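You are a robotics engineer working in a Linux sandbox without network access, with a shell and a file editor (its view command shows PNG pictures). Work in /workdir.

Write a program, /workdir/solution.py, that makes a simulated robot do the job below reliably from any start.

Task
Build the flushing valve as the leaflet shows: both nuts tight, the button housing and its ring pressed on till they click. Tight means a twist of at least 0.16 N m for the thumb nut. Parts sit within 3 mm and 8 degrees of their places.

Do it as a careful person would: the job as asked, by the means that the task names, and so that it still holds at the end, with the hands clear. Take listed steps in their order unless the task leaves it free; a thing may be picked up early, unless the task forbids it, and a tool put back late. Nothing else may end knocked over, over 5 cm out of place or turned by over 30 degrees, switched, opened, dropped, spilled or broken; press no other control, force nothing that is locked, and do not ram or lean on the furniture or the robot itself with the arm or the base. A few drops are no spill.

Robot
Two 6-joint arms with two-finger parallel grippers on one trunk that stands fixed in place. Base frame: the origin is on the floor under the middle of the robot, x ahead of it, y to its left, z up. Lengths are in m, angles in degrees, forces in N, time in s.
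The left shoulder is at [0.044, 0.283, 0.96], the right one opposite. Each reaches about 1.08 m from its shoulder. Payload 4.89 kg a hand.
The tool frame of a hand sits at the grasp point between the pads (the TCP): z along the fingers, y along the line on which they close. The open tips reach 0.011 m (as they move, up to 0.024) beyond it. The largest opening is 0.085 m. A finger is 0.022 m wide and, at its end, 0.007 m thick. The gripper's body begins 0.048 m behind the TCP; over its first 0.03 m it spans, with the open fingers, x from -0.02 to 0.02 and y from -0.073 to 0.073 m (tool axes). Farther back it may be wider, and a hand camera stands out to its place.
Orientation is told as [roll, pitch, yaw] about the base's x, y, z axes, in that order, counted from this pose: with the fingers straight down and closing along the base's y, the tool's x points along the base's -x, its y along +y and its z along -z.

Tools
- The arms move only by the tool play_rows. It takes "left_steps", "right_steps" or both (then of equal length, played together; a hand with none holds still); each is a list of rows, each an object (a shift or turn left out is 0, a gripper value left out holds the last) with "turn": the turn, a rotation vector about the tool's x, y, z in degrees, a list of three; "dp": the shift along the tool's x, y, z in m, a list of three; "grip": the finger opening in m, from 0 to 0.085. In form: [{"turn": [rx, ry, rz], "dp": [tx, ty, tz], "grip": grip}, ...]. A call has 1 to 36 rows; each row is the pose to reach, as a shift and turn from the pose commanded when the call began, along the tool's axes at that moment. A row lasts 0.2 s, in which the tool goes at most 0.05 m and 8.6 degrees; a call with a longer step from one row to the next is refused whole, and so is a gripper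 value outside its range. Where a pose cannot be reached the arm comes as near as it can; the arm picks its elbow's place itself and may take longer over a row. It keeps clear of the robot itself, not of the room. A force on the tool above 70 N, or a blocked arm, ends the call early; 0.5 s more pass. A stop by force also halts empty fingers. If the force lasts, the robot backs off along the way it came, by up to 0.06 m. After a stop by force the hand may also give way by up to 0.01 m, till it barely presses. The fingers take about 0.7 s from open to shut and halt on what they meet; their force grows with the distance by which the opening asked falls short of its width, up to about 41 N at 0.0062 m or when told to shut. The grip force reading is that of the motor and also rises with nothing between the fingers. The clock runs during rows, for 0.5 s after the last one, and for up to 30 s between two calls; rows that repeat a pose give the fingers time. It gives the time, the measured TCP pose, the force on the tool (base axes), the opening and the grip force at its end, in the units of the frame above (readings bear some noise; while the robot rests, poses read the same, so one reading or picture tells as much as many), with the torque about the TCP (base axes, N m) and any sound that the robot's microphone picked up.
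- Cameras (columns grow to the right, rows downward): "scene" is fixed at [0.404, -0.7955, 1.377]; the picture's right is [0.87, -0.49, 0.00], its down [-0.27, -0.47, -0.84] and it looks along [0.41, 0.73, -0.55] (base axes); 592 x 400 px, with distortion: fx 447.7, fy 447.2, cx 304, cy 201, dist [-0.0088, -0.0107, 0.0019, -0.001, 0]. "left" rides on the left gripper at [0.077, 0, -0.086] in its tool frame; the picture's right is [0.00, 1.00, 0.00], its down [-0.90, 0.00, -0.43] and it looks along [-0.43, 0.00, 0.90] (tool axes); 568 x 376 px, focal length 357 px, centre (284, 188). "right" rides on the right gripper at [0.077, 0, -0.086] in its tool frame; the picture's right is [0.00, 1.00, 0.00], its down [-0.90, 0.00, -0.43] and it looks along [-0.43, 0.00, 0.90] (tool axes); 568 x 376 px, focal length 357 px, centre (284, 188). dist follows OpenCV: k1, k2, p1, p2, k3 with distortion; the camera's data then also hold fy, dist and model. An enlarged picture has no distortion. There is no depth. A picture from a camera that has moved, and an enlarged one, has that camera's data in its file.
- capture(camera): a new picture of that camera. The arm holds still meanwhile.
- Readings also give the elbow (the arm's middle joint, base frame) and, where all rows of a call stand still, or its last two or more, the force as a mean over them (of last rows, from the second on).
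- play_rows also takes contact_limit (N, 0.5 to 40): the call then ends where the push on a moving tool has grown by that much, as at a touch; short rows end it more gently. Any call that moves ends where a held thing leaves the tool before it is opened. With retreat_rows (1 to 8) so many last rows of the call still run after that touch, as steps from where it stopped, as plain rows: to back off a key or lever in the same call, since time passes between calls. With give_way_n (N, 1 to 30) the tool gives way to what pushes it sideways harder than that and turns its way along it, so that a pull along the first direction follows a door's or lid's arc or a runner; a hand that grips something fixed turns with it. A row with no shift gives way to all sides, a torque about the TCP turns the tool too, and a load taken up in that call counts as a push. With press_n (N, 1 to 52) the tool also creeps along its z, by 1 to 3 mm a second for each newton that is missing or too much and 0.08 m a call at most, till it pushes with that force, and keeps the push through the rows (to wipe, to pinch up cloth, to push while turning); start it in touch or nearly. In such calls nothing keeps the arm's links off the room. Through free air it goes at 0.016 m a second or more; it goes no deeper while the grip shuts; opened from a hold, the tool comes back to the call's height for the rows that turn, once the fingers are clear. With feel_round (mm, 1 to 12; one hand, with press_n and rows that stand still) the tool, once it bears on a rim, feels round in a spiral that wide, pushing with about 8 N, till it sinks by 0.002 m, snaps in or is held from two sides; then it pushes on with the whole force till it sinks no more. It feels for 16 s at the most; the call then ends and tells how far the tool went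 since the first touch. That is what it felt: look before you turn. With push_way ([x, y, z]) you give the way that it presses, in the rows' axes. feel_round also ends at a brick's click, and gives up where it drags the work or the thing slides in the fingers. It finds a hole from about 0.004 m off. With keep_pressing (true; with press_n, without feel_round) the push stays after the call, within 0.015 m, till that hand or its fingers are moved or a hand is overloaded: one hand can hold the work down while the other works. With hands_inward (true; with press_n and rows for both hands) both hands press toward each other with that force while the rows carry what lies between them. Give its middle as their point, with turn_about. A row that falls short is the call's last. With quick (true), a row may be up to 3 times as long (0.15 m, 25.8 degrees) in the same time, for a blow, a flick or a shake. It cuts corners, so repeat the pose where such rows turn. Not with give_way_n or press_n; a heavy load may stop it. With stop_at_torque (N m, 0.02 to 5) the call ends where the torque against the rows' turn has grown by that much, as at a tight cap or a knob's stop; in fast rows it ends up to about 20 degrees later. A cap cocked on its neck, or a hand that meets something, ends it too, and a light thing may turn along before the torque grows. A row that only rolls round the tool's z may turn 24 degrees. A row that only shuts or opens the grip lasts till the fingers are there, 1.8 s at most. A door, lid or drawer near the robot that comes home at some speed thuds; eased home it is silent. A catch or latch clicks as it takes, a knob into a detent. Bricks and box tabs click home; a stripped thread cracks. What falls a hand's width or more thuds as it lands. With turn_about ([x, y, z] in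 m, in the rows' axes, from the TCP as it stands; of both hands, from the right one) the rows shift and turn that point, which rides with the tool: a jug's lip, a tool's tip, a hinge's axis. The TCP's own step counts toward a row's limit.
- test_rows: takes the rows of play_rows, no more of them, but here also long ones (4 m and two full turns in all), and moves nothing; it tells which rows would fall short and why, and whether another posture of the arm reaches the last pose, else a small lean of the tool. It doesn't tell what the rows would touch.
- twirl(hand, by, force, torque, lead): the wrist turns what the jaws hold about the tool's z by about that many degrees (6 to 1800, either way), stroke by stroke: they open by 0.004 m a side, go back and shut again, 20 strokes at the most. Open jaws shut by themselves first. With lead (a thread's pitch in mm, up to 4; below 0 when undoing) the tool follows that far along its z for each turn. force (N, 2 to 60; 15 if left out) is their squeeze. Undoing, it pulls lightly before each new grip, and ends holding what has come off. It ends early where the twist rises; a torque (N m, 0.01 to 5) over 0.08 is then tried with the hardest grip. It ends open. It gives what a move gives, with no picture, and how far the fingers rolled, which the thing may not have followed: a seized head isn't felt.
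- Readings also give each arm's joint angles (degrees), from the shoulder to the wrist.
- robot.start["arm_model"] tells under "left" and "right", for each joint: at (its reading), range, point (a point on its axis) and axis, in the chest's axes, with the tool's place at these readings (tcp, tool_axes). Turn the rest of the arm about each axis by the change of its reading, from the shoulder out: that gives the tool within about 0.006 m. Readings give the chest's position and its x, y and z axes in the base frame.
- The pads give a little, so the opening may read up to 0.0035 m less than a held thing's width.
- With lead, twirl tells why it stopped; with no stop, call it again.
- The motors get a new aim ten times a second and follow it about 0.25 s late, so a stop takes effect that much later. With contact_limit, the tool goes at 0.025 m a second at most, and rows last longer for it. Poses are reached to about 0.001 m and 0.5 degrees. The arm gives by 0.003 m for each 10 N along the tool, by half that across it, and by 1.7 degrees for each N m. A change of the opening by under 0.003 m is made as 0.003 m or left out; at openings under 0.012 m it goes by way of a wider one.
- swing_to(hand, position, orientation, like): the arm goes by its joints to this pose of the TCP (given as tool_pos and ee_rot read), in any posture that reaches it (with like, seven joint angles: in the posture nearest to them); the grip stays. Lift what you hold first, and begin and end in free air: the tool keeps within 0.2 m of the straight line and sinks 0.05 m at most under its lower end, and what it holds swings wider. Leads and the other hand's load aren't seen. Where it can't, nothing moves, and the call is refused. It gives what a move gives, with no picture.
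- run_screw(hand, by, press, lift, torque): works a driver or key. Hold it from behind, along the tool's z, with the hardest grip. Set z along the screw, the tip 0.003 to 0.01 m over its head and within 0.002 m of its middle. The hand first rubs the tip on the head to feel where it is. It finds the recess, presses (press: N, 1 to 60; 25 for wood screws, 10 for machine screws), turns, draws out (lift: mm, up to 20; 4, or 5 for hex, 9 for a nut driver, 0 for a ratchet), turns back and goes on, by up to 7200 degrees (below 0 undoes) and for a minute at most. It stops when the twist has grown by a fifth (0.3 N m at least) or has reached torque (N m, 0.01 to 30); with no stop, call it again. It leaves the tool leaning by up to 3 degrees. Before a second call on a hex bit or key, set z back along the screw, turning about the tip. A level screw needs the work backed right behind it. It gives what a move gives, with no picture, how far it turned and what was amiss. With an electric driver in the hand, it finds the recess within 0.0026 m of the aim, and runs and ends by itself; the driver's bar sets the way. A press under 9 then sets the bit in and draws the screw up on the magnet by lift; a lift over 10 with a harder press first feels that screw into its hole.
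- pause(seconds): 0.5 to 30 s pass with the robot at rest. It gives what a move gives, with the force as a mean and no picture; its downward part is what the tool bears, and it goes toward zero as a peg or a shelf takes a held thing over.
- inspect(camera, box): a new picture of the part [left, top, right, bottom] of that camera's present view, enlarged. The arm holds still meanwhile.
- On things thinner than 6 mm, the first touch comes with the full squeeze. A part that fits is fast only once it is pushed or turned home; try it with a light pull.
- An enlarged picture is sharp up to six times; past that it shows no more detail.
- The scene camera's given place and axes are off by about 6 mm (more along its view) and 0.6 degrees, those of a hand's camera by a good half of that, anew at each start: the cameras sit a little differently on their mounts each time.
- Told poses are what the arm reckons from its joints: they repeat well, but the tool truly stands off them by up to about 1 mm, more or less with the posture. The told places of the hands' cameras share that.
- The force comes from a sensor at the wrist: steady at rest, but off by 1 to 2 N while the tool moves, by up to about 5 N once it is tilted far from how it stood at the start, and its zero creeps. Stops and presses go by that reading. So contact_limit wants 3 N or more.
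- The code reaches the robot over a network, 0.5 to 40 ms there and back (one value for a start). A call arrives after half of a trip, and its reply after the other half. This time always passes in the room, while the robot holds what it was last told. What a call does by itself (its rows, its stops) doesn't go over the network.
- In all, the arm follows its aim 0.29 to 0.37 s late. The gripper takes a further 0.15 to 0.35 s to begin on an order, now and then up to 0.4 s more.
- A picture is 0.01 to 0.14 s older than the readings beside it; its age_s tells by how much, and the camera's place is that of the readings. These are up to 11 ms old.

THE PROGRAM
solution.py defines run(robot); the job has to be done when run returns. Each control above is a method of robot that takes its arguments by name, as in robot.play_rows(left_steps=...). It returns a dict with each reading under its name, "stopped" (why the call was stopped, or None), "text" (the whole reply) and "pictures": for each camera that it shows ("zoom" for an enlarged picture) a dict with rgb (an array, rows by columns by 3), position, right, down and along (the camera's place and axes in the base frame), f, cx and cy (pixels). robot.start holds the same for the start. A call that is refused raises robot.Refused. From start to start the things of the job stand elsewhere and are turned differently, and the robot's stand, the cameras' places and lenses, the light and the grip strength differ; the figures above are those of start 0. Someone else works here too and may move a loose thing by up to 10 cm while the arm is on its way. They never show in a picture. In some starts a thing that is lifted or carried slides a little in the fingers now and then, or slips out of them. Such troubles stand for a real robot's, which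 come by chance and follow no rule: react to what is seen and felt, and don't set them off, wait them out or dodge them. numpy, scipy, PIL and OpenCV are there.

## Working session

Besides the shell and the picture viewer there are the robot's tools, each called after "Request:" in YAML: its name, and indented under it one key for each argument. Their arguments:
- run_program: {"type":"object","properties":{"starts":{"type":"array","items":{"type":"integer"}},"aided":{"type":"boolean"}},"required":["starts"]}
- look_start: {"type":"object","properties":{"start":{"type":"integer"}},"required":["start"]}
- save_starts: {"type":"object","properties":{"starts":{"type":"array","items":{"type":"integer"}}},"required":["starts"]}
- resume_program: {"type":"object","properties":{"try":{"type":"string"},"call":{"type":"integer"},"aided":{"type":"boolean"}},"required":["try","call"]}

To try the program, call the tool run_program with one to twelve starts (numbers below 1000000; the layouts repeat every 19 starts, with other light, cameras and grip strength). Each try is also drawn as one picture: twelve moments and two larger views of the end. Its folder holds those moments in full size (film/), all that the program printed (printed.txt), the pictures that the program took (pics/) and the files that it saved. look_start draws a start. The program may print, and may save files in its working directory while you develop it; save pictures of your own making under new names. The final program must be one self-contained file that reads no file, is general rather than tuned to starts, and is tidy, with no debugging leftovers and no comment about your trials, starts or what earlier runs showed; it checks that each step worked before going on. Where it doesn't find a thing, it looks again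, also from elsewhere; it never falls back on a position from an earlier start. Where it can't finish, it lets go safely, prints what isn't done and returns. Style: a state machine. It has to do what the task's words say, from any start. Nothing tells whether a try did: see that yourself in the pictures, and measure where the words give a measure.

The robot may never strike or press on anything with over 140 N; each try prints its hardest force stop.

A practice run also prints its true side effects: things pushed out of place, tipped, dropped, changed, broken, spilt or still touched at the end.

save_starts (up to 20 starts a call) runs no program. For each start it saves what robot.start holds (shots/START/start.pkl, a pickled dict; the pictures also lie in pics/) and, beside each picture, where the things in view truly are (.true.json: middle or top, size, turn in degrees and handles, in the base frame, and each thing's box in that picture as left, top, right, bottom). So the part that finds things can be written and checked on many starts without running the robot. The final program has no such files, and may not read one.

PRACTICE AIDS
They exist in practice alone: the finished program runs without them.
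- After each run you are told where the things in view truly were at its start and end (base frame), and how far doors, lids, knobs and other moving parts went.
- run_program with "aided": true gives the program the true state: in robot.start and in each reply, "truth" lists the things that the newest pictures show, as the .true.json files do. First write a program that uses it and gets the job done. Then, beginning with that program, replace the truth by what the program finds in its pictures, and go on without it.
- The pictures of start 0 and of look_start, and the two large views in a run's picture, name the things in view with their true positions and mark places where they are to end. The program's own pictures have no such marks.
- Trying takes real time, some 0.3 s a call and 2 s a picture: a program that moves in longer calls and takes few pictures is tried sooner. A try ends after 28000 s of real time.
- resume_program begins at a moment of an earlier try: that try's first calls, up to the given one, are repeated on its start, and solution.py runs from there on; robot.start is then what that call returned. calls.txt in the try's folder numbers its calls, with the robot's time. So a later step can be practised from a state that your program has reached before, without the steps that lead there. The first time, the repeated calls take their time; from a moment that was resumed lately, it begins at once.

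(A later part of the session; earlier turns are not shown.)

Request:
run_program:
  starts: [0]
  aided: true

```text
start 0: the program ran to its end; ended at 2 s after 9 calls; force stops 0; side effects: none; picture: runs/002_start0/film.png
truly, at the start (base frame, m): flushing valve base middle [0.895, 0.195, 0.819], turned -33.0 degrees; valve seal middle [0.688, 0.178, 0.747], turned 80.0 degrees; overflow pipe middle [0.689, 0.082, 0.796], turned -177.0 degrees; large float middle [0.85, 0.042, 0.757], turned -159.0 degrees; small float middle [0.685, -0.115, 0.75], turned -19.0 degrees; valve bridge middle [0.815, -0.15, 0.745], turned -40.0 degrees; large button middle [0.701, -0.204, 0.752], turned -161.0 degrees; small button middle [0.724, -0.351, 0.752], turned 109.0 degrees; thumb nut middle [0.884, -0.039, 0.748], turned -146.0 degrees; thumb nut middle [0.648, -0.18, 0.748], turned -72.0 degrees; button housing middle [0.826, -0.31, 0.758], turned 152.0 degrees; button ring middle [0.81, -0.427, 0.747], turned -167.0 degrees
truly, at the end (base frame, m): flushing valve base middle [0.895, 0.195, 0.819], turned -33.0 degrees; valve seal middle [0.688, 0.178, 0.747], turned 80.0 degrees; overflow pipe middle [0.689, 0.082, 0.796], turned -177.0 degrees; large float middle [0.85, 0.042, 0.757], turned -159.0 degrees; small float middle [0.685, -0.115, 0.75], turned -19.0 degrees; valve bridge middle [0.815, -0.15, 0.745], turned -40.0 degrees; large button middle [0.701, -0.204, 0.752], turned -161.0 degrees; small button middle [0.724, -0.351, 0.752], turned 109.0 degrees; thumb nut middle [0.884, -0.039, 0.748], turned -146.0 degrees; thumb nut middle [0.648, -0.18, 0.748], turned -72.0 degrees; button housing middle [0.826, -0.31, 0.758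], turned 152.0 degrees; button ring middle [0.81, -0.427, 0.747], turned -167.0 degrees
1.88 times; it has an f, cx and cy of its own
{'position': array([ 0.404 , -0.7955,  1.377 ]), 'right': array([ 0.8703, -0.4926,  0.    ]), 'down': array([-0.2687, -0.4748, -0.8381]), 'along': array([ 0.4128,  0.7294, -0.5456]), 'f': 842.2, 'cx': 11.6, 'cy': 249.8, 'age_s': 0.102, 'rgb': (399, 592, 3)}
t: 2.3
left_tool_pos: [0.5588, 0.228, 1.0689]
left_ee_rot: [0.0, -0.1, 0.0]
left_contact_force: [0.3, 0.4, 0.1]
left_ft_torque: [-0.05, 0.03, 0.0]
left_finger_gap: 0.0852
left_grasp_force: 0.1
left_joint angles: [6.5, 4.3, 0.0, 96.4, 100.8, 90.0, 6.5]
left_elbow: [0.0911, 0.4089, 1.3839]
right_tool_pos: [0.7511, -0.1507, 1.0999]
right_ee_rot: [0.0, -30.1, -0.1]
right_contact_force: [-0.3, -0.4, -0.1]
right_ft_torque: [0.12, -0.05, 0.01]
right_finger_gap: 0.0852
right_grasp_force: 0.1
right_joint angles: [13.1, 20.5, 0.0, 83.9, 133.9, 96.6, 11.5]
right_elbow: [0.2041, -0.3789, 1.358]
chest position: [0.0001, 0.0001, 0.9599]
chest axes: [[1.0, 0.0, 0.0], [0.0, 1.0, 0.0], [0.0, 0.0, 1.0]]
taken dict_keys(['stopped', 'text', 'taken', 'truth', 'pictures'])
{'position': array([ 0.6409, -0.1491,  1.1353]), 'right': array([ 6.0e-04,  1.0e+00, -2.2e-03]), 'down': array([0.5654, 0.0015, 0.8248]), 'along': array([ 0.8248, -0.0018, -0.5654]), 'f': 714.8, 'cx': 568.0, 'cy': 376.0, 'age_s': 0.106, 'rgb': (376, 568, 3)}
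{'position': array([ 0.6409, -0.1492,  1.1352]), 'right': array([ 6.0e-04,  1.0e+00, -2.2e-03]), 'down': array([0.5655, 0.0015, 0.8248]), 'along': array([ 0.8247, -0.0017, -0.5655]), 'f': 714.8, 'cx': 0.0, 'cy': 376.0, 'age_s': 0.093, 'rgb': (376, 568, 3)}
{'position': array([ 0.641 , -0.1492,  1.1352]), 'right': array([ 6.0e-04,  1.0e+00, -2.2e-03]), 'down': array([0.5655, 0.0015, 0.8247]), 'along': array([ 0.8247, -0.0017, -0.5655]), 'f': 714.8, 'cx': 568.0, 'cy': 0.0, 'age_s': 0.103, 'rgb': (376, 568, 3)}
{'position': array([ 0.641 , -0.1492,  1.1352]), 'right': array([ 6.0e-04,  1.0e+00, -2.2e-03]), 'down': array([0.5655, 0.0015, 0.8247]), 'along': array([ 0.8247, -0.0017, -0.5655]), 'f': 714.8, 'cx': 0.0, 'cy': 0.0, 'age_s': 0.113, 'rgb': (376, 568, 3)}
{'position': array([ 0.641 , -0.1492,  1.1352]), 'right': array([ 5.0e-04,  1.0e+00, -2.2e-03]), 'down': array([0.5655, 0.0016, 0.8247]), 'along': array([ 0.8247, -0.0017, -0.5655]), 'f': 714.8, 'cx': 284.0, 'cy': 188.0, 'age_s': 0.089, 'rgb': (376, 568, 3)}
```

View /tmp/m_scene1.png

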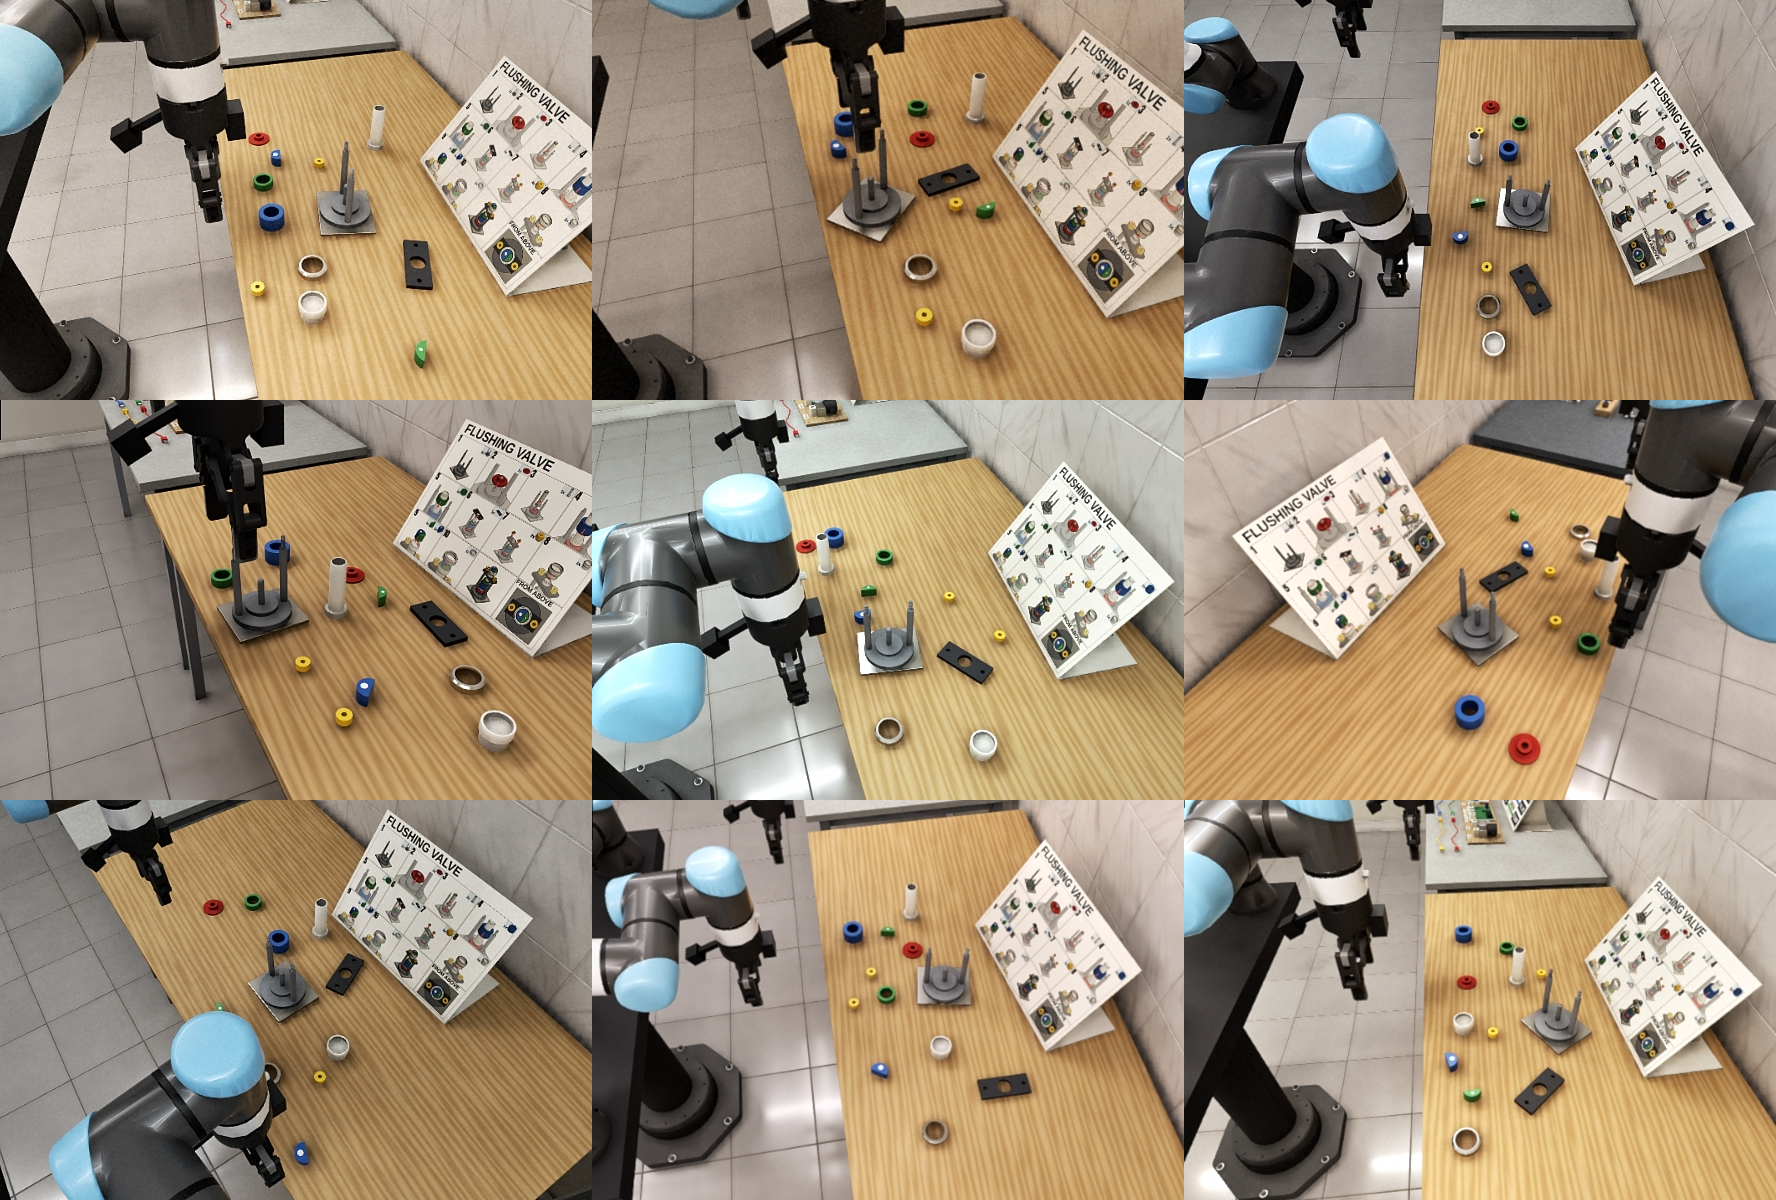

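```bash
cd /workdir; ls -R runs/002_start0; cat runs/002_start0/calls.txt
```

```text
runs/002_start0:
calls.txt
film
film.png
pics
printed.txt
solution.py

runs/002_start0/film:
00_0s.png
01_0s.png
02_0s.png
03_2s.png
04_2s.png
05_2s.png
06_2s.png
07_2s.png
08_2s.png
09_2s.png
10_2s.png
11_2s.png

runs/002_start0/pics:
000_left.json
000_left.png
000_right.json
000_right.png
000_scene.json
000_scene.png
001_zoom.json
001_zoom.png
003_right.json
003_right.png
004_scene.json
004_scene.png
005_zoom.json
005_zoom.png
006_zoom.json
006_zoom.png
007_zoom.json
007_zoom.png
008_zoom.json
008_zoom.png
009_zoom.json
009_zoom.png
1 0.0 s inspect
2 2.3 s swing_to
3 2.4 s capture
4 2.4 s capture
5 2.4 s inspect
6 2.4 s inspect
7 2.4 s inspect
8 2.4 s inspect
9 2.4 s inspect
```

View /workdir/runs/002_start0/film.png

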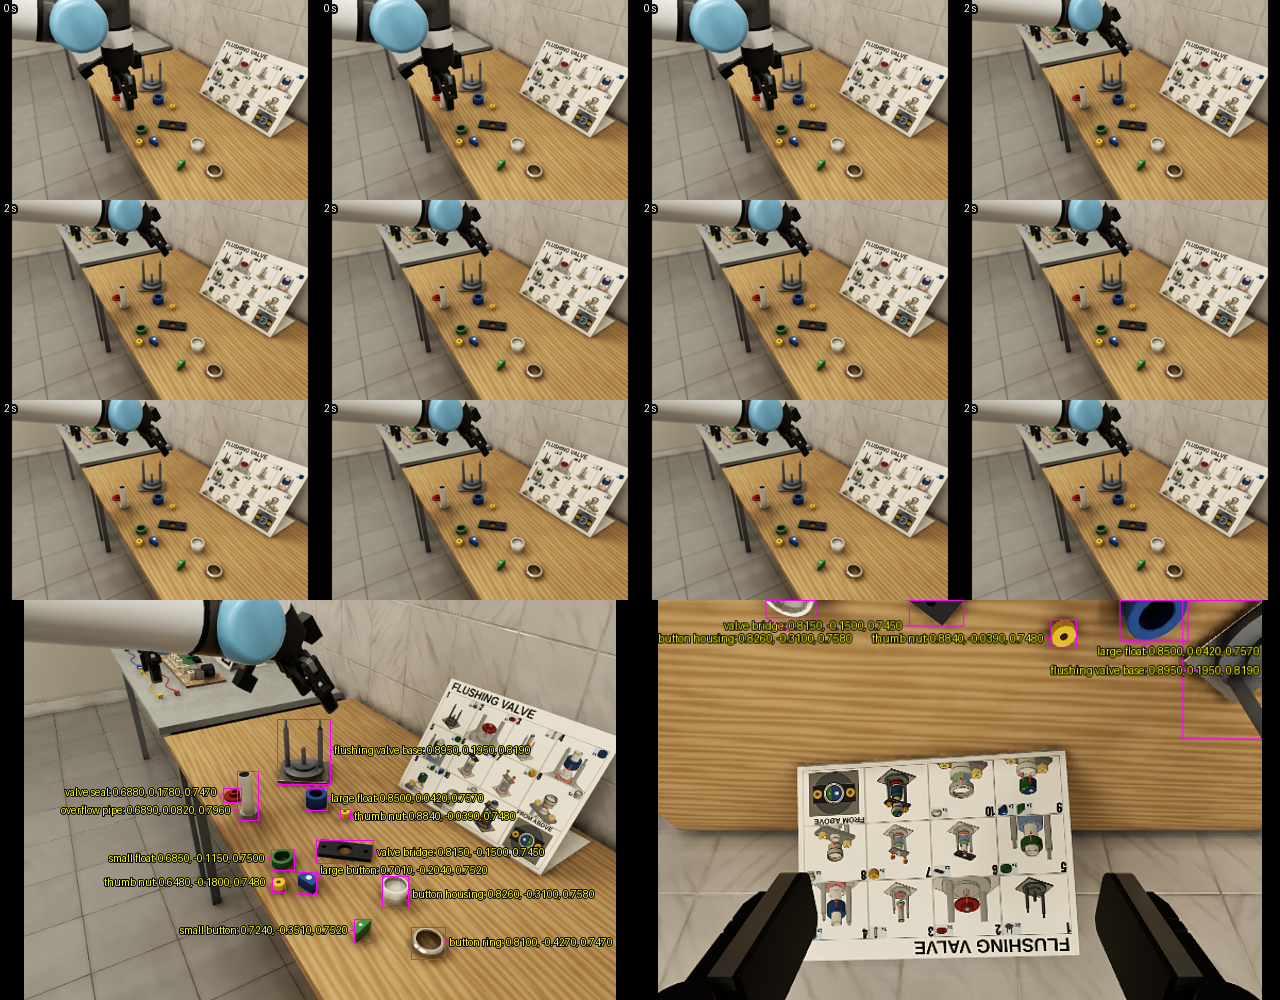

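```bash
cd /workdir; cat > solution.py <<'E'
import numpy as np
from PIL import Image
def run(robot):
    r=robot.swing_to(hand="right", position=[0.75,-0.15,1.13], orientation=[0,-45,0])
    r=robot.capture(camera="right")
    r=robot.swing_to(hand="right", position=[0.75,-0.15,1.1], orientation=[0,-30,0])
    W=Image.new('RGB',(568*4,376*4))
    x0,y0=120,135
    for i in range(4):
      for j in range(4):
        p = robot.inspect(camera="right", box=[x0+i*71,y0+j*47,x0+i*71+71,y0+j*47+47])
        z=p["pictures"]["zoom"]; print({k:(v if k!='rgb' else v.shape) for k,v in z.items()})
        W.paste(Image.fromarray(z['rgb']),(i*568,j*376))
    W.rotate(180).save('leaflet0.png')
E
```

```text
(no output)
```

Request:
run_program:
  starts: [0]
  aided: true

```text
start 0: the program ran to its end; ended at 3 s after 19 calls; force stops 0; side effects: none; picture: runs/003_start0/film.png
truly, at the start (base frame, m): flushing valve base middle [0.895, 0.195, 0.819], turned -33.0 degrees; valve seal middle [0.688, 0.178, 0.747], turned 80.0 degrees; overflow pipe middle [0.689, 0.082, 0.796], turned -177.0 degrees; large float middle [0.85, 0.042, 0.757], turned -159.0 degrees; small float middle [0.685, -0.115, 0.75], turned -19.0 degrees; valve bridge middle [0.815, -0.15, 0.745], turned -40.0 degrees; large button middle [0.701, -0.204, 0.752], turned -161.0 degrees; small button middle [0.724, -0.351, 0.752], turned 109.0 degrees; thumb nut middle [0.884, -0.039, 0.748], turned -146.0 degrees; thumb nut middle [0.648, -0.18, 0.748], turned -72.0 degrees; button housing middle [0.826, -0.31, 0.758], turned 152.0 degrees; button ring middle [0.81, -0.427, 0.747], turned -167.0 degrees
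truly, at the end (base frame, m): flushing valve base middle [0.895, 0.195, 0.819], turned -33.0 degrees; valve seal middle [0.688, 0.178, 0.747], turned 80.0 degrees; overflow pipe middle [0.689, 0.082, 0.796], turned -177.0 degrees; large float middle [0.85, 0.042, 0.757], turned -159.0 degrees; small float middle [0.685, -0.115, 0.75], turned -19.0 degrees; valve bridge middle [0.815, -0.15, 0.745], turned -40.0 degrees; large button middle [0.701, -0.204, 0.752], turned -161.0 degrees; small button middle [0.724, -0.351, 0.752], turned 109.0 degrees; thumb nut middle [0.884, -0.039, 0.748], turned -146.0 degrees; thumb nut middle [0.648, -0.18, 0.748], turned -72.0 degrees; button housing middle [0.826, -0.31, 0.758], turned 152.0 degrees; button ring middle [0.81, -0.427, 0.747], turned -167.0 degrees
ong': array([ 8.243e-01,  4.000e-04, -5.663e-01]), 'f': 2859.1, 'cx': 744.0, 'cy': -328.0, 'age_s': 0.122, 'rgb': (376, 568, 3)}
{'position': array([ 0.6396, -0.1486,  1.1356]), 'right': array([-0.0021,  1.    , -0.0017]), 'down': array([0.5671, 0.0026, 0.8236]), 'along': array([ 8.236e-01,  7.000e-04, -5.671e-01]), 'f': 2859.1, 'cx': 744.0, 'cy': -704.0, 'age_s': 0.119, 'rgb': (376, 568, 3)}
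{'position': array([ 0.6396, -0.1487,  1.1357]), 'right': array([-0.002 ,  1.    , -0.0015]), 'down': array([0.5673, 0.0024, 0.8235]), 'along': array([ 8.235e-01,  8.000e-04, -5.673e-01]), 'f': 2859.1, 'cx': 176.0, 'cy': 424.0, 'age_s': 0.096, 'rgb': (376, 568, 3)}
{'position': array([ 0.6396, -0.1488,  1.1358]), 'right': array([-0.0018,  1.    , -0.0015]), 'down': array([0.5677, 0.0023, 0.8232]), 'along': array([ 8.232e-01,  6.000e-04, -5.677e-01]), 'f': 2859.1, 'cx': 176.0, 'cy': 48.0, 'age_s': 0.116, 'rgb': (376, 568, 3)}
{'position': array([ 0.6396, -0.1488,  1.1358]), 'right': array([-0.0018,  1.    , -0.0014]), 'down': array([0.5679, 0.0022, 0.8231]), 'along': array([ 8.231e-01,  7.000e-04, -5.679e-01]), 'f': 2859.1, 'cx': 176.0, 'cy': -328.0, 'age_s': 0.093, 'rgb': (376, 568, 3)}
{'position': array([ 0.6396, -0.1489,  1.1359]), 'right': array([-0.0018,  1.    , -0.0012]), 'down': array([0.5683, 0.002 , 0.8229]), 'along': array([ 8.229e-01,  8.000e-04, -5.683e-01]), 'f': 2859.1, 'cx': 176.0, 'cy': -704.0, 'age_s': 0.113, 'rgb': (376, 568, 3)}
{'position': array([ 0.6396, -0.1489,  1.1359]), 'right': array([-0.0018,  1.    , -0.0011]), 'down': array([0.5684, 0.0019, 0.8228]), 'along': array([ 0.8228,  0.0009, -0.5684]), 'f': 2859.1, 'cx': -392.0, 'cy': 424.0, 'age_s': 0.089, 'rgb': (376, 568, 3)}
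{'position': array([ 0.6396, -0.1489,  1.1359]), 'right': array([-0.0018,  1.    , -0.001 ]), 'down': array([0.5685, 0.0018, 0.8227]), 'along': array([ 0.8227,  0.0009, -0.5685]), 'f': 2859.1, 'cx': -392.0, 'cy': 48.0, 'age_s': 0.099, 'rgb': (376, 568, 3)}
{'position': array([ 0.6395, -0.1489,  1.1359]), 'right': array([-1.8e-03,  1.0e+00, -8.0e-04]), 'down': array([0.5687, 0.0017, 0.8226]), 'along': array([ 0.8226,  0.001 , -0.5687]), 'f': 2859.1, 'cx': -392.0, 'cy': -328.0, 'age_s': 0.119, 'rgb': (376, 568, 3)}
{'position': array([ 0.6395, -0.149 ,  1.136 ]), 'right': array([-1.8e-03,  1.0e+00, -7.0e-04]), 'down': array([0.5687, 0.0016, 0.8225]), 'along': array([ 0.8225,  0.0011, -0.5687]), 'f': 2859.1, 'cx': -392.0, 'cy': -704.0, 'age_s': 0.096, 'rgb': (376, 568, 3)}
```

View /workdir/runs/003_start0/leaflet0.png

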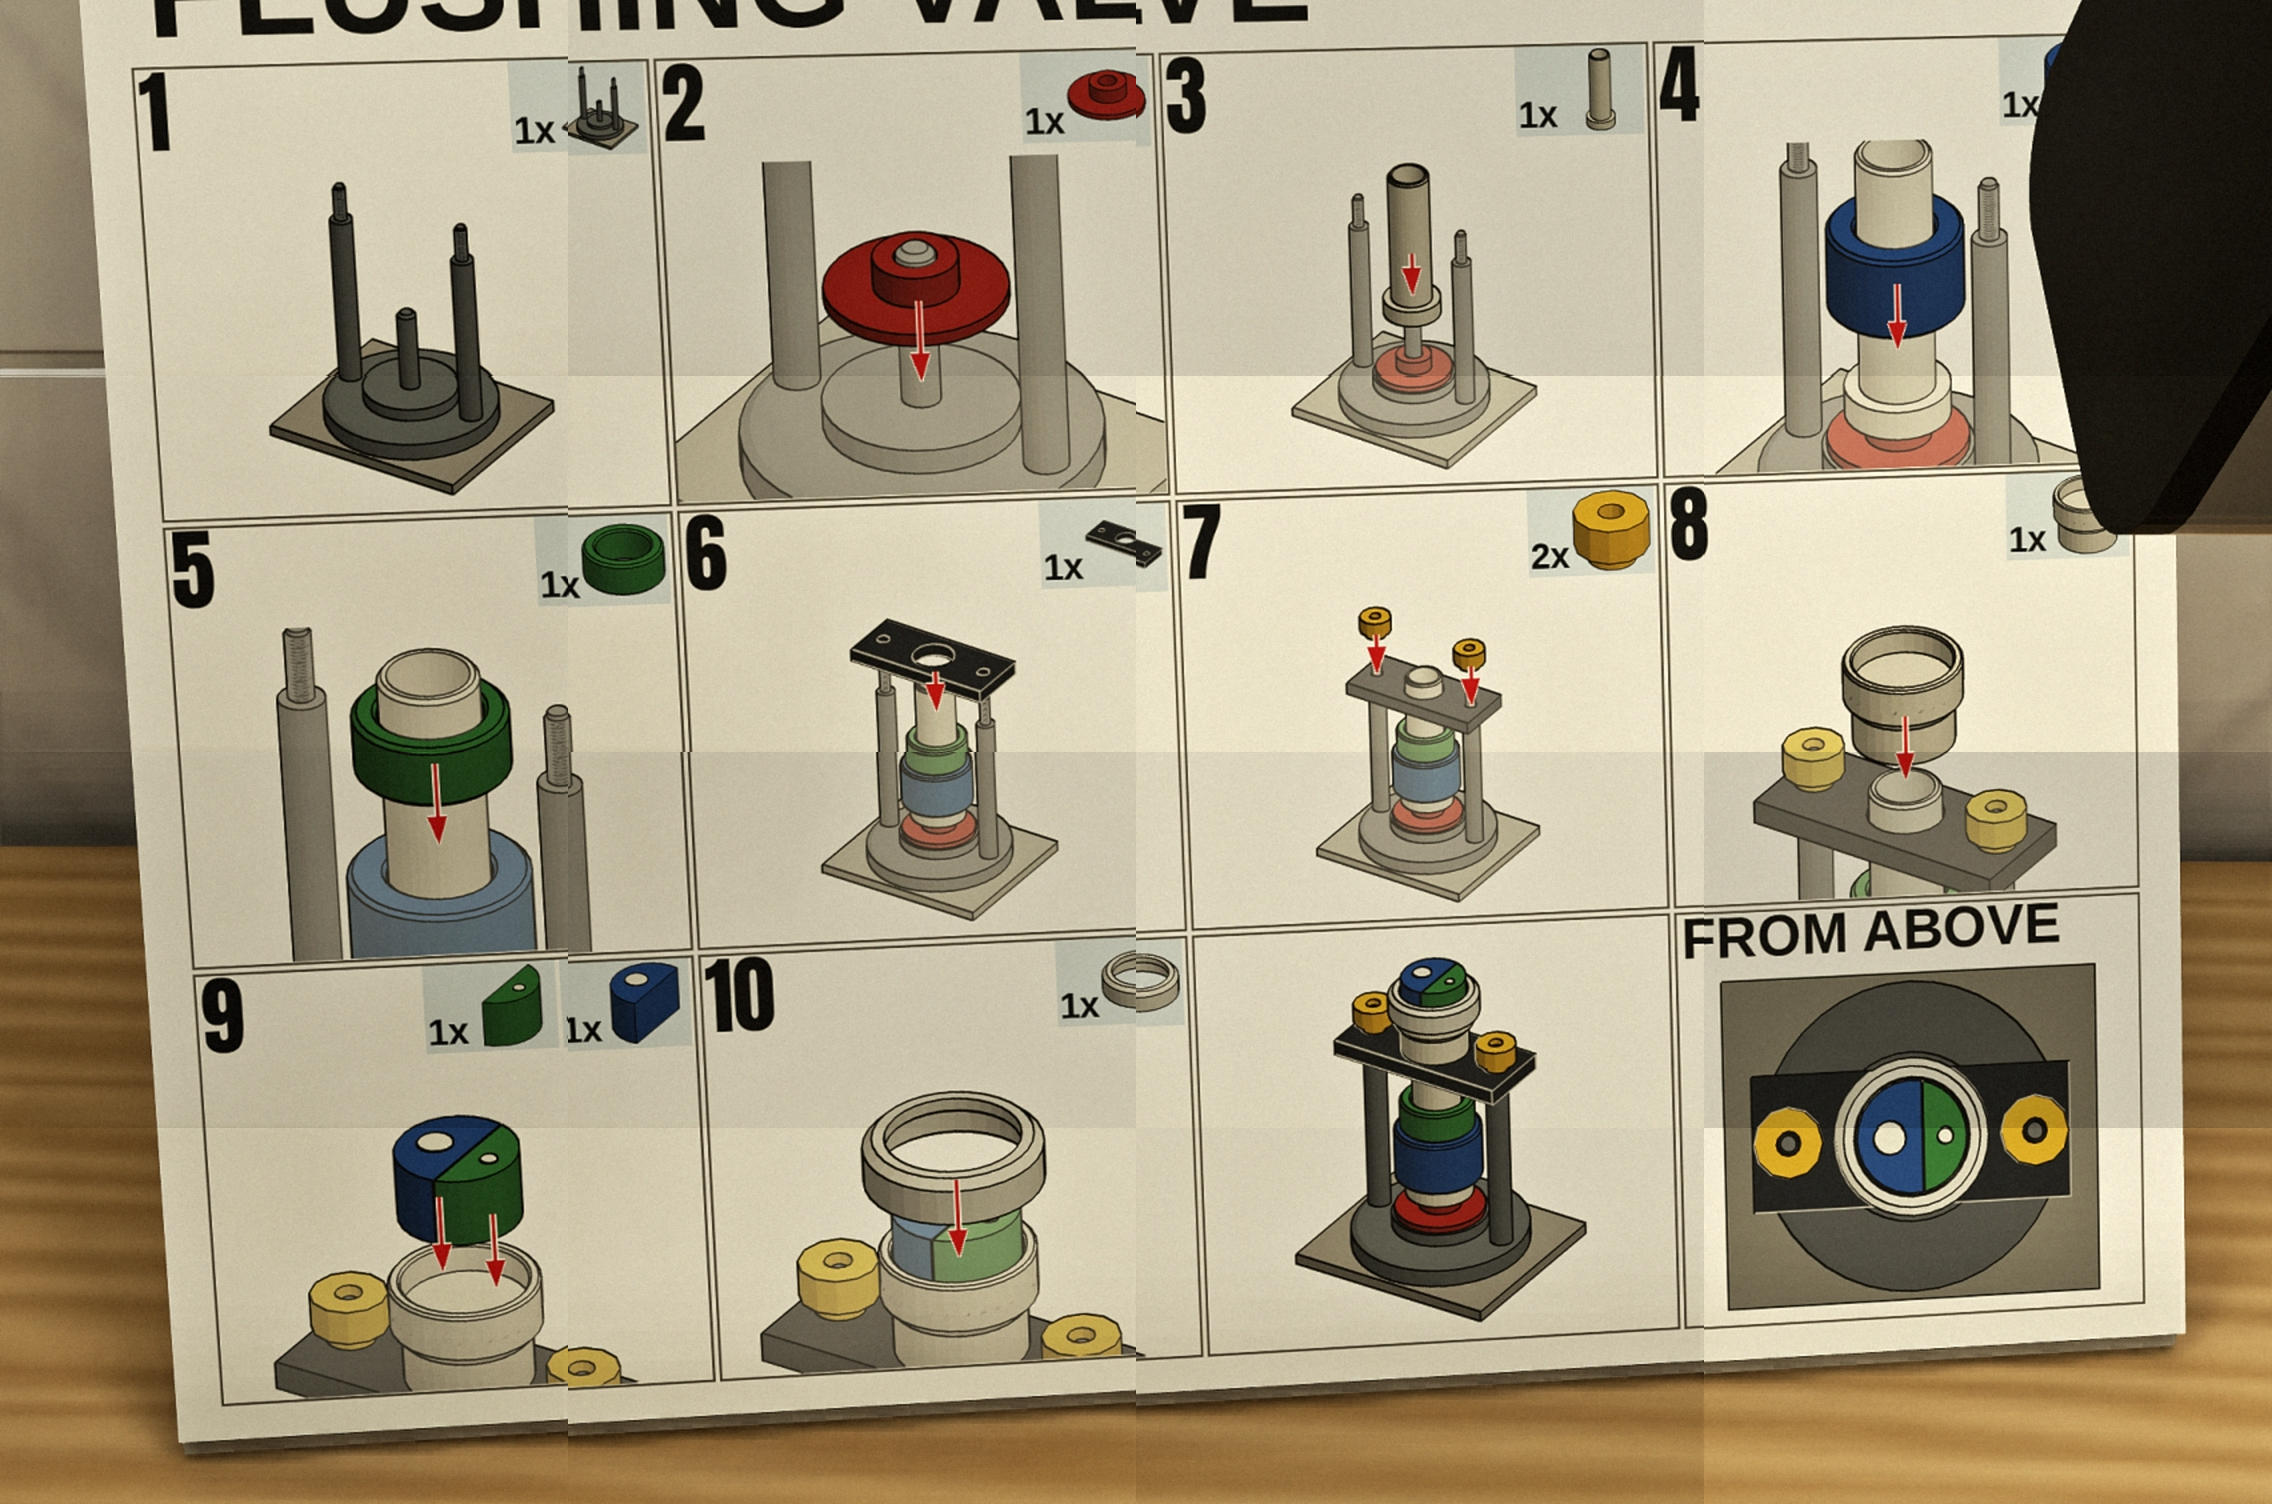

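```bash
mkdir -p /workdir/dev; cd /workdir
cat > dev/lib0.py <<'E'
import numpy as np, pickle
from scipy.spatial.transform import Rotation as Rot
from PIL import Image
R0=np.diag([-1.,1.,-1.])
def R_of(rpy): return Rot.from_euler('xyz',rpy,degrees=True).as_matrix()@R0
def rpy_of(R): return Rot.from_matrix(R@R0).as_euler('xyz',degrees=True)
def Rz(a): return Rot.from_euler('z',a,degrees=True).as_matrix()
def Ry(a): return Rot.from_euler('y',a,degrees=True).as_matrix()
CAM=np.array([0.077,0,-0.086])
class Bot:
    def __init__(s,robot):
        s.r=robot; s.last=dict(robot.start); s.truth={}
        s.upd(robot.start); s.shots=[]
    def upd(s,r):
        for k,v in r.items():
            if k!='pictures': s.last[k]=v
        return r
    def pose(s,h): return np.array(s.last[h+'_tool_pos']),R_of(s.last[h+'_ee_rot'])
    def rows(s,h,p,R,grip=None,step=0.04,astep=7,n=None):
        p0,Ra=s.pose(h)
        d=Ra.T@(np.array(p)-p0); w=Rot.from_matrix(Ra.T@R).as_rotvec(degrees=True)
        n=n or max(1,int(np.ceil(max(np.linalg.norm(d)/step,np.linalg.norm(w)/astep))))
        rows=[dict(dp=list(map(float,d*k/n)),turn=list(map(float,w*k/n))) for k in range(1,n+1)]
        if grip is not None:
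            for r in rows: r['grip']=grip
        return rows
    def move(s,h,p,R,grip=None,step=0.04,astep=7,hold=0,**kw):
        rows=s.rows(h,p,R,grip,step,astep); rows+= [rows[-1]]*hold
        r=s.upd(s.r.play_rows(**{h+'_steps':rows},**kw))
        if r['stopped']: print('STOP',r['stopped'])
        return r
    def grip(s,h,g,n=1): return s.upd(s.r.play_rows(**{h+'_steps':[dict(grip=g)]*n}))
    def pause(s,t=0.5): return s.upd(s.r.pause(seconds=t))
    def swing(s,h,p,R): return s.upd(s.r.swing_to(hand=h,position=list(map(float,p)),orientation=list(map(float,rpy_of(R)))))
    def zoom(s,h,P,size,tag='',cam=None):
        p,R=s.pose(h); a=np.radians(25.5)
        C=np.stack([[0,1,0],[-np.cos(a),0,-np.sin(a)],[-np.sin(a),0,np.cos(a)]])
        q=C@(R.T@(np.array(P)-p)-CAM)
        u,v=284+357.4*q[0]/q[2],188+357.4*q[1]/q[2]
        hh=357.4*size/q[2]/2; hw=hh*568/376
        b=[int(max(0,u-hw)),int(max(0,v-hh)),int(min(568,u+hw)),int(min(376,v+hh))]
        r=s.r.inspect(camera=h,box=b); z=r['pictures']['zoom']
        s.shots.append(dict(z,tag=tag,hand=h,tcp=p,R=R,box=b,q=s.last[h+'_joint angles'])); return z
    def cap(s,c,tag=''):
        r=s.r.capture(camera=c); z=r['pictures'][c]
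        h=c if c!='scene' else 'right'; p,R=s.pose(h)
        s.shots.append(dict(z,tag=tag,hand=c,tcp=p,R=R,q=s.last[h+'_joint angles'])); return z
    def save(s): pickle.dump(s.shots,open('shots.pkl','wb'))
    def show(s,h,tag=''):
        L=s.last; print(tag,'t',L['t'],L[h+'_tool_pos'],L[h+'_ee_rot'],'F',L[h+'_contact_force'],'T',L[h+'_ft_torque'],'gap',L[h+'_finger_gap'],L[h+'_grasp_force'],L.get('stopped'))
def things(robot):
    t=robot.start['truth']
    return t
E
cat > dev/e1.py <<'E'
def run(robot):
    b=Bot(robot)
    T=robot.start['truth']; print(type(T), T if not isinstance(T,list) else T[0])
    T=T if isinstance(T,list) else T['things']
    seen=set()
    for t in T:
        c=np.array(t['centre'])
        if t['name'] in seen: continue
        seen.add(t['name'])
        h='left' if c[1]>0 else 'right'
        ax=np.array([0.06,0.42 if h=='left' else -0.42]); az=np.degrees(np.arctan2(c[1]-ax[1],c[0]-ax[0]))
        o='right' if h=='left' else 'left'
        b.swing(o,[0.45,0.4 if o=='left' else -0.4,1.1],R0)
        for tilt,dist in ((0,0.33),(-35,0.42)):
            R=Rz(az)@Ry(tilt)@R0
            d=R@np.array([-np.sin(np.radians(15)),0,np.cos(np.radians(15))])
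            p=c-d*dist-R@CAM
            p[2]=max(p[2],0.95)
            try: b.swing(h,p,R)
            except robot.Refused as e: print(t['name'],e); continue
            b.pause(1.0)
            b.zoom(h,c,max(t['size'])*1.25,t['name'])
    r=b.move(h,p+[0,0,0.02],R); print(r['text'], r.keys(), r.get('pictures',{}).keys())
    b.save()
E
cat dev/lib0.py dev/e1.py > solution.py
```

```text
(no output)
```

Request:
run_program:
  starts: [6]
  aided: true

```text
start 6: the program ran to its end; ended at 100 s after 76 calls; force stops 0; side effects: none; picture: runs/004_start6/film.png
truly, at the start (base frame, m): flushing valve base middle [0.83, -0.088, 0.819], turned 6.0 degrees; valve seal middle [0.697, 0.353, 0.747], turned -159.0 degrees; overflow pipe middle [0.689, -0.013, 0.796], turned -118.0 degrees; large float middle [0.754, 0.191, 0.757], turned -133.0 degrees; small float middle [0.72, 0.078, 0.75], turned -116.0 degrees; valve bridge middle [0.937, -0.335, 0.745], turned -38.0 degrees; large button middle [0.98, 0.041, 0.752], turned 136.0 degrees; small button middle [0.698, -0.114, 0.752], turned -83.0 degrees; thumb nut middle [0.841, 0.138, 0.748], turned -74.0 degrees; thumb nut middle [0.862, -0.228, 0.748], turned 119.0 degrees; button housing middle [0.766, -0.38, 0.758], turned -113.0 degrees; button ring middle [0.699, -0.217, 0.747], turned 90.0 degrees
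truly, at the end (base frame, m): flushing valve base middle [0.83, -0.088, 0.819], turned 6.0 degrees; valve seal middle [0.697, 0.353, 0.747], turned -159.0 degrees; overflow pipe middle [0.689, -0.013, 0.796], turned -118.0 degrees; large float middle [0.754, 0.191, 0.757], turned -133.0 degrees; small float middle [0.72, 0.078, 0.75], turned -116.0 degrees; valve bridge middle [0.937, -0.335, 0.745], turned -38.0 degrees; large button middle [0.98, 0.041, 0.752], turned 136.0 degrees; small button middle [0.698, -0.114, 0.752], turned -83.0 degrees; thumb nut middle [0.841, 0.138, 0.748], turned -74.0 degrees; thumb nut middle [0.862, -0.228, 0.748], turned 119.0 degrees; button housing middle [0.766, -0.38, 0.758], turned -113.0 degrees; button ring middle [0.699, -0.217, 0.747], turned 90.0 degrees
<class 'list'> {'name': 'flushing valve base', 'centre': [0.83, -0.088, 0.819], 'size': [0.136, 0.116, 0.159], 'yaw': 6.0, 'tilt': 0, 'foot_top_z': [0.74, 0.899]}
large button it found no way there; nothing moved
t: 99.7
left_tool_pos: [0.4499, 0.4003, 1.0997]
left_ee_rot: [-0.1, 0.1, 0.1]
left_contact_force: [0.2, 0.2, -1.1]
left_ft_torque: [-0.05, 0.04, 0.01]
left_finger_gap: 0.0851
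left_grasp_force: 0.1
left_joint angles: [-17.2, -17.0, 0.0, 110.6, 93.5, 89.9, -17.1]
left_elbow: [-0.057, 0.3771, 1.3659]
right_tool_pos: [0.4995, -0.2804, 1.0104]
right_ee_rot: [-0.3, -34.9, 17.7]
right_contact_force: [-1.0, -0.6, -0.9]
right_ft_torque: [0.13, -0.17, 0.02]
right_finger_gap: 0.0851
right_grasp_force: 0.0
right_joint angles: [-6.7, -16.4, 0.0, 139.3, 155.4, 76.6, -20.4]
right_elbow: [-0.058, -0.3991, 1.3681]
right joints allow a turn about the tool's z of: [190.0, -150.0]
chest position: [0.0001, -0.0, 0.96]
chest axes: [[1.0, 0.0, 0.0], [0.0, 1.0, 0.0], [0.0, 0.0, 1.0]] dict_keys(['stopped', 'text', 't', 'left_tool_pos', 'left_ee_rot', 'left_contact_force', 'left_ft_torque', 'left_finger_gap', 'left_grasp_force', 'left_joint angles', 'left_elbow', 'right_tool_pos', 'right_ee_rot', 'right_contact_force', 'right_ft_torque', 'right_finger_gap', 'right_grasp_force', 'right_joint angles', 'right_elbow', "right joints allow a turn about the tool's z of", 'chest position', 'chest axes', 'truth', 'pictures']) dict_keys([])
```

```bash
cd /workdir; cat > dev/mont.py <<'E'
import sys,pickle
from PIL import Image, ImageDraw
def mont(ims,cols,out,tags=None,scale=1):
    w=max(i.shape[1] for i in ims); h=max(i.shape[0] for i in ims)
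    rows=(len(ims)+cols-1)//cols
    W=Image.new('RGB',(w*cols,h*rows)); D=ImageDraw.Draw(W)
    for k,i in enumerate(ims):
        W.paste(Image.fromarray(i),((k%cols)*w,(k//cols)*h))
        if tags: D.text(((k%cols)*w+3,(k//cols)*h+3),str(tags[k]),fill=(255,0,255))
    if scale!=1: W=W.resize((int(W.width*scale),int(W.height*scale)),Image.LANCZOS)
    W.save(out)
if __name__=='__main__':
    S=pickle.load(open(sys.argv[1],'rb'))
    idx=eval(sys.argv[2]) if len(sys.argv)>2 else range(len(S))
    idx=[i for i in idx if i<len(S)]
    mont([S[i]['rgb'] for i in idx],int(sys.argv[3]) if len(sys.argv)>3 else 3,sys.argv[4] if len(sys.argv)>4 else '/tmp/m.png',[f"{i} {S[i].get('tag')}" for i in idx],float(sys.argv[5]) if len(sys.argv)>5 else 1)
E
python3 dev/mont.py runs/004_start6/shots.pkl 'range(12)' 4 /tmp/a.png 0.85; python3 dev/mont.py runs/004_start6/shots.pkl 'range(12,24)' 3 /tmp/b.png
```

```text
(no output)
```

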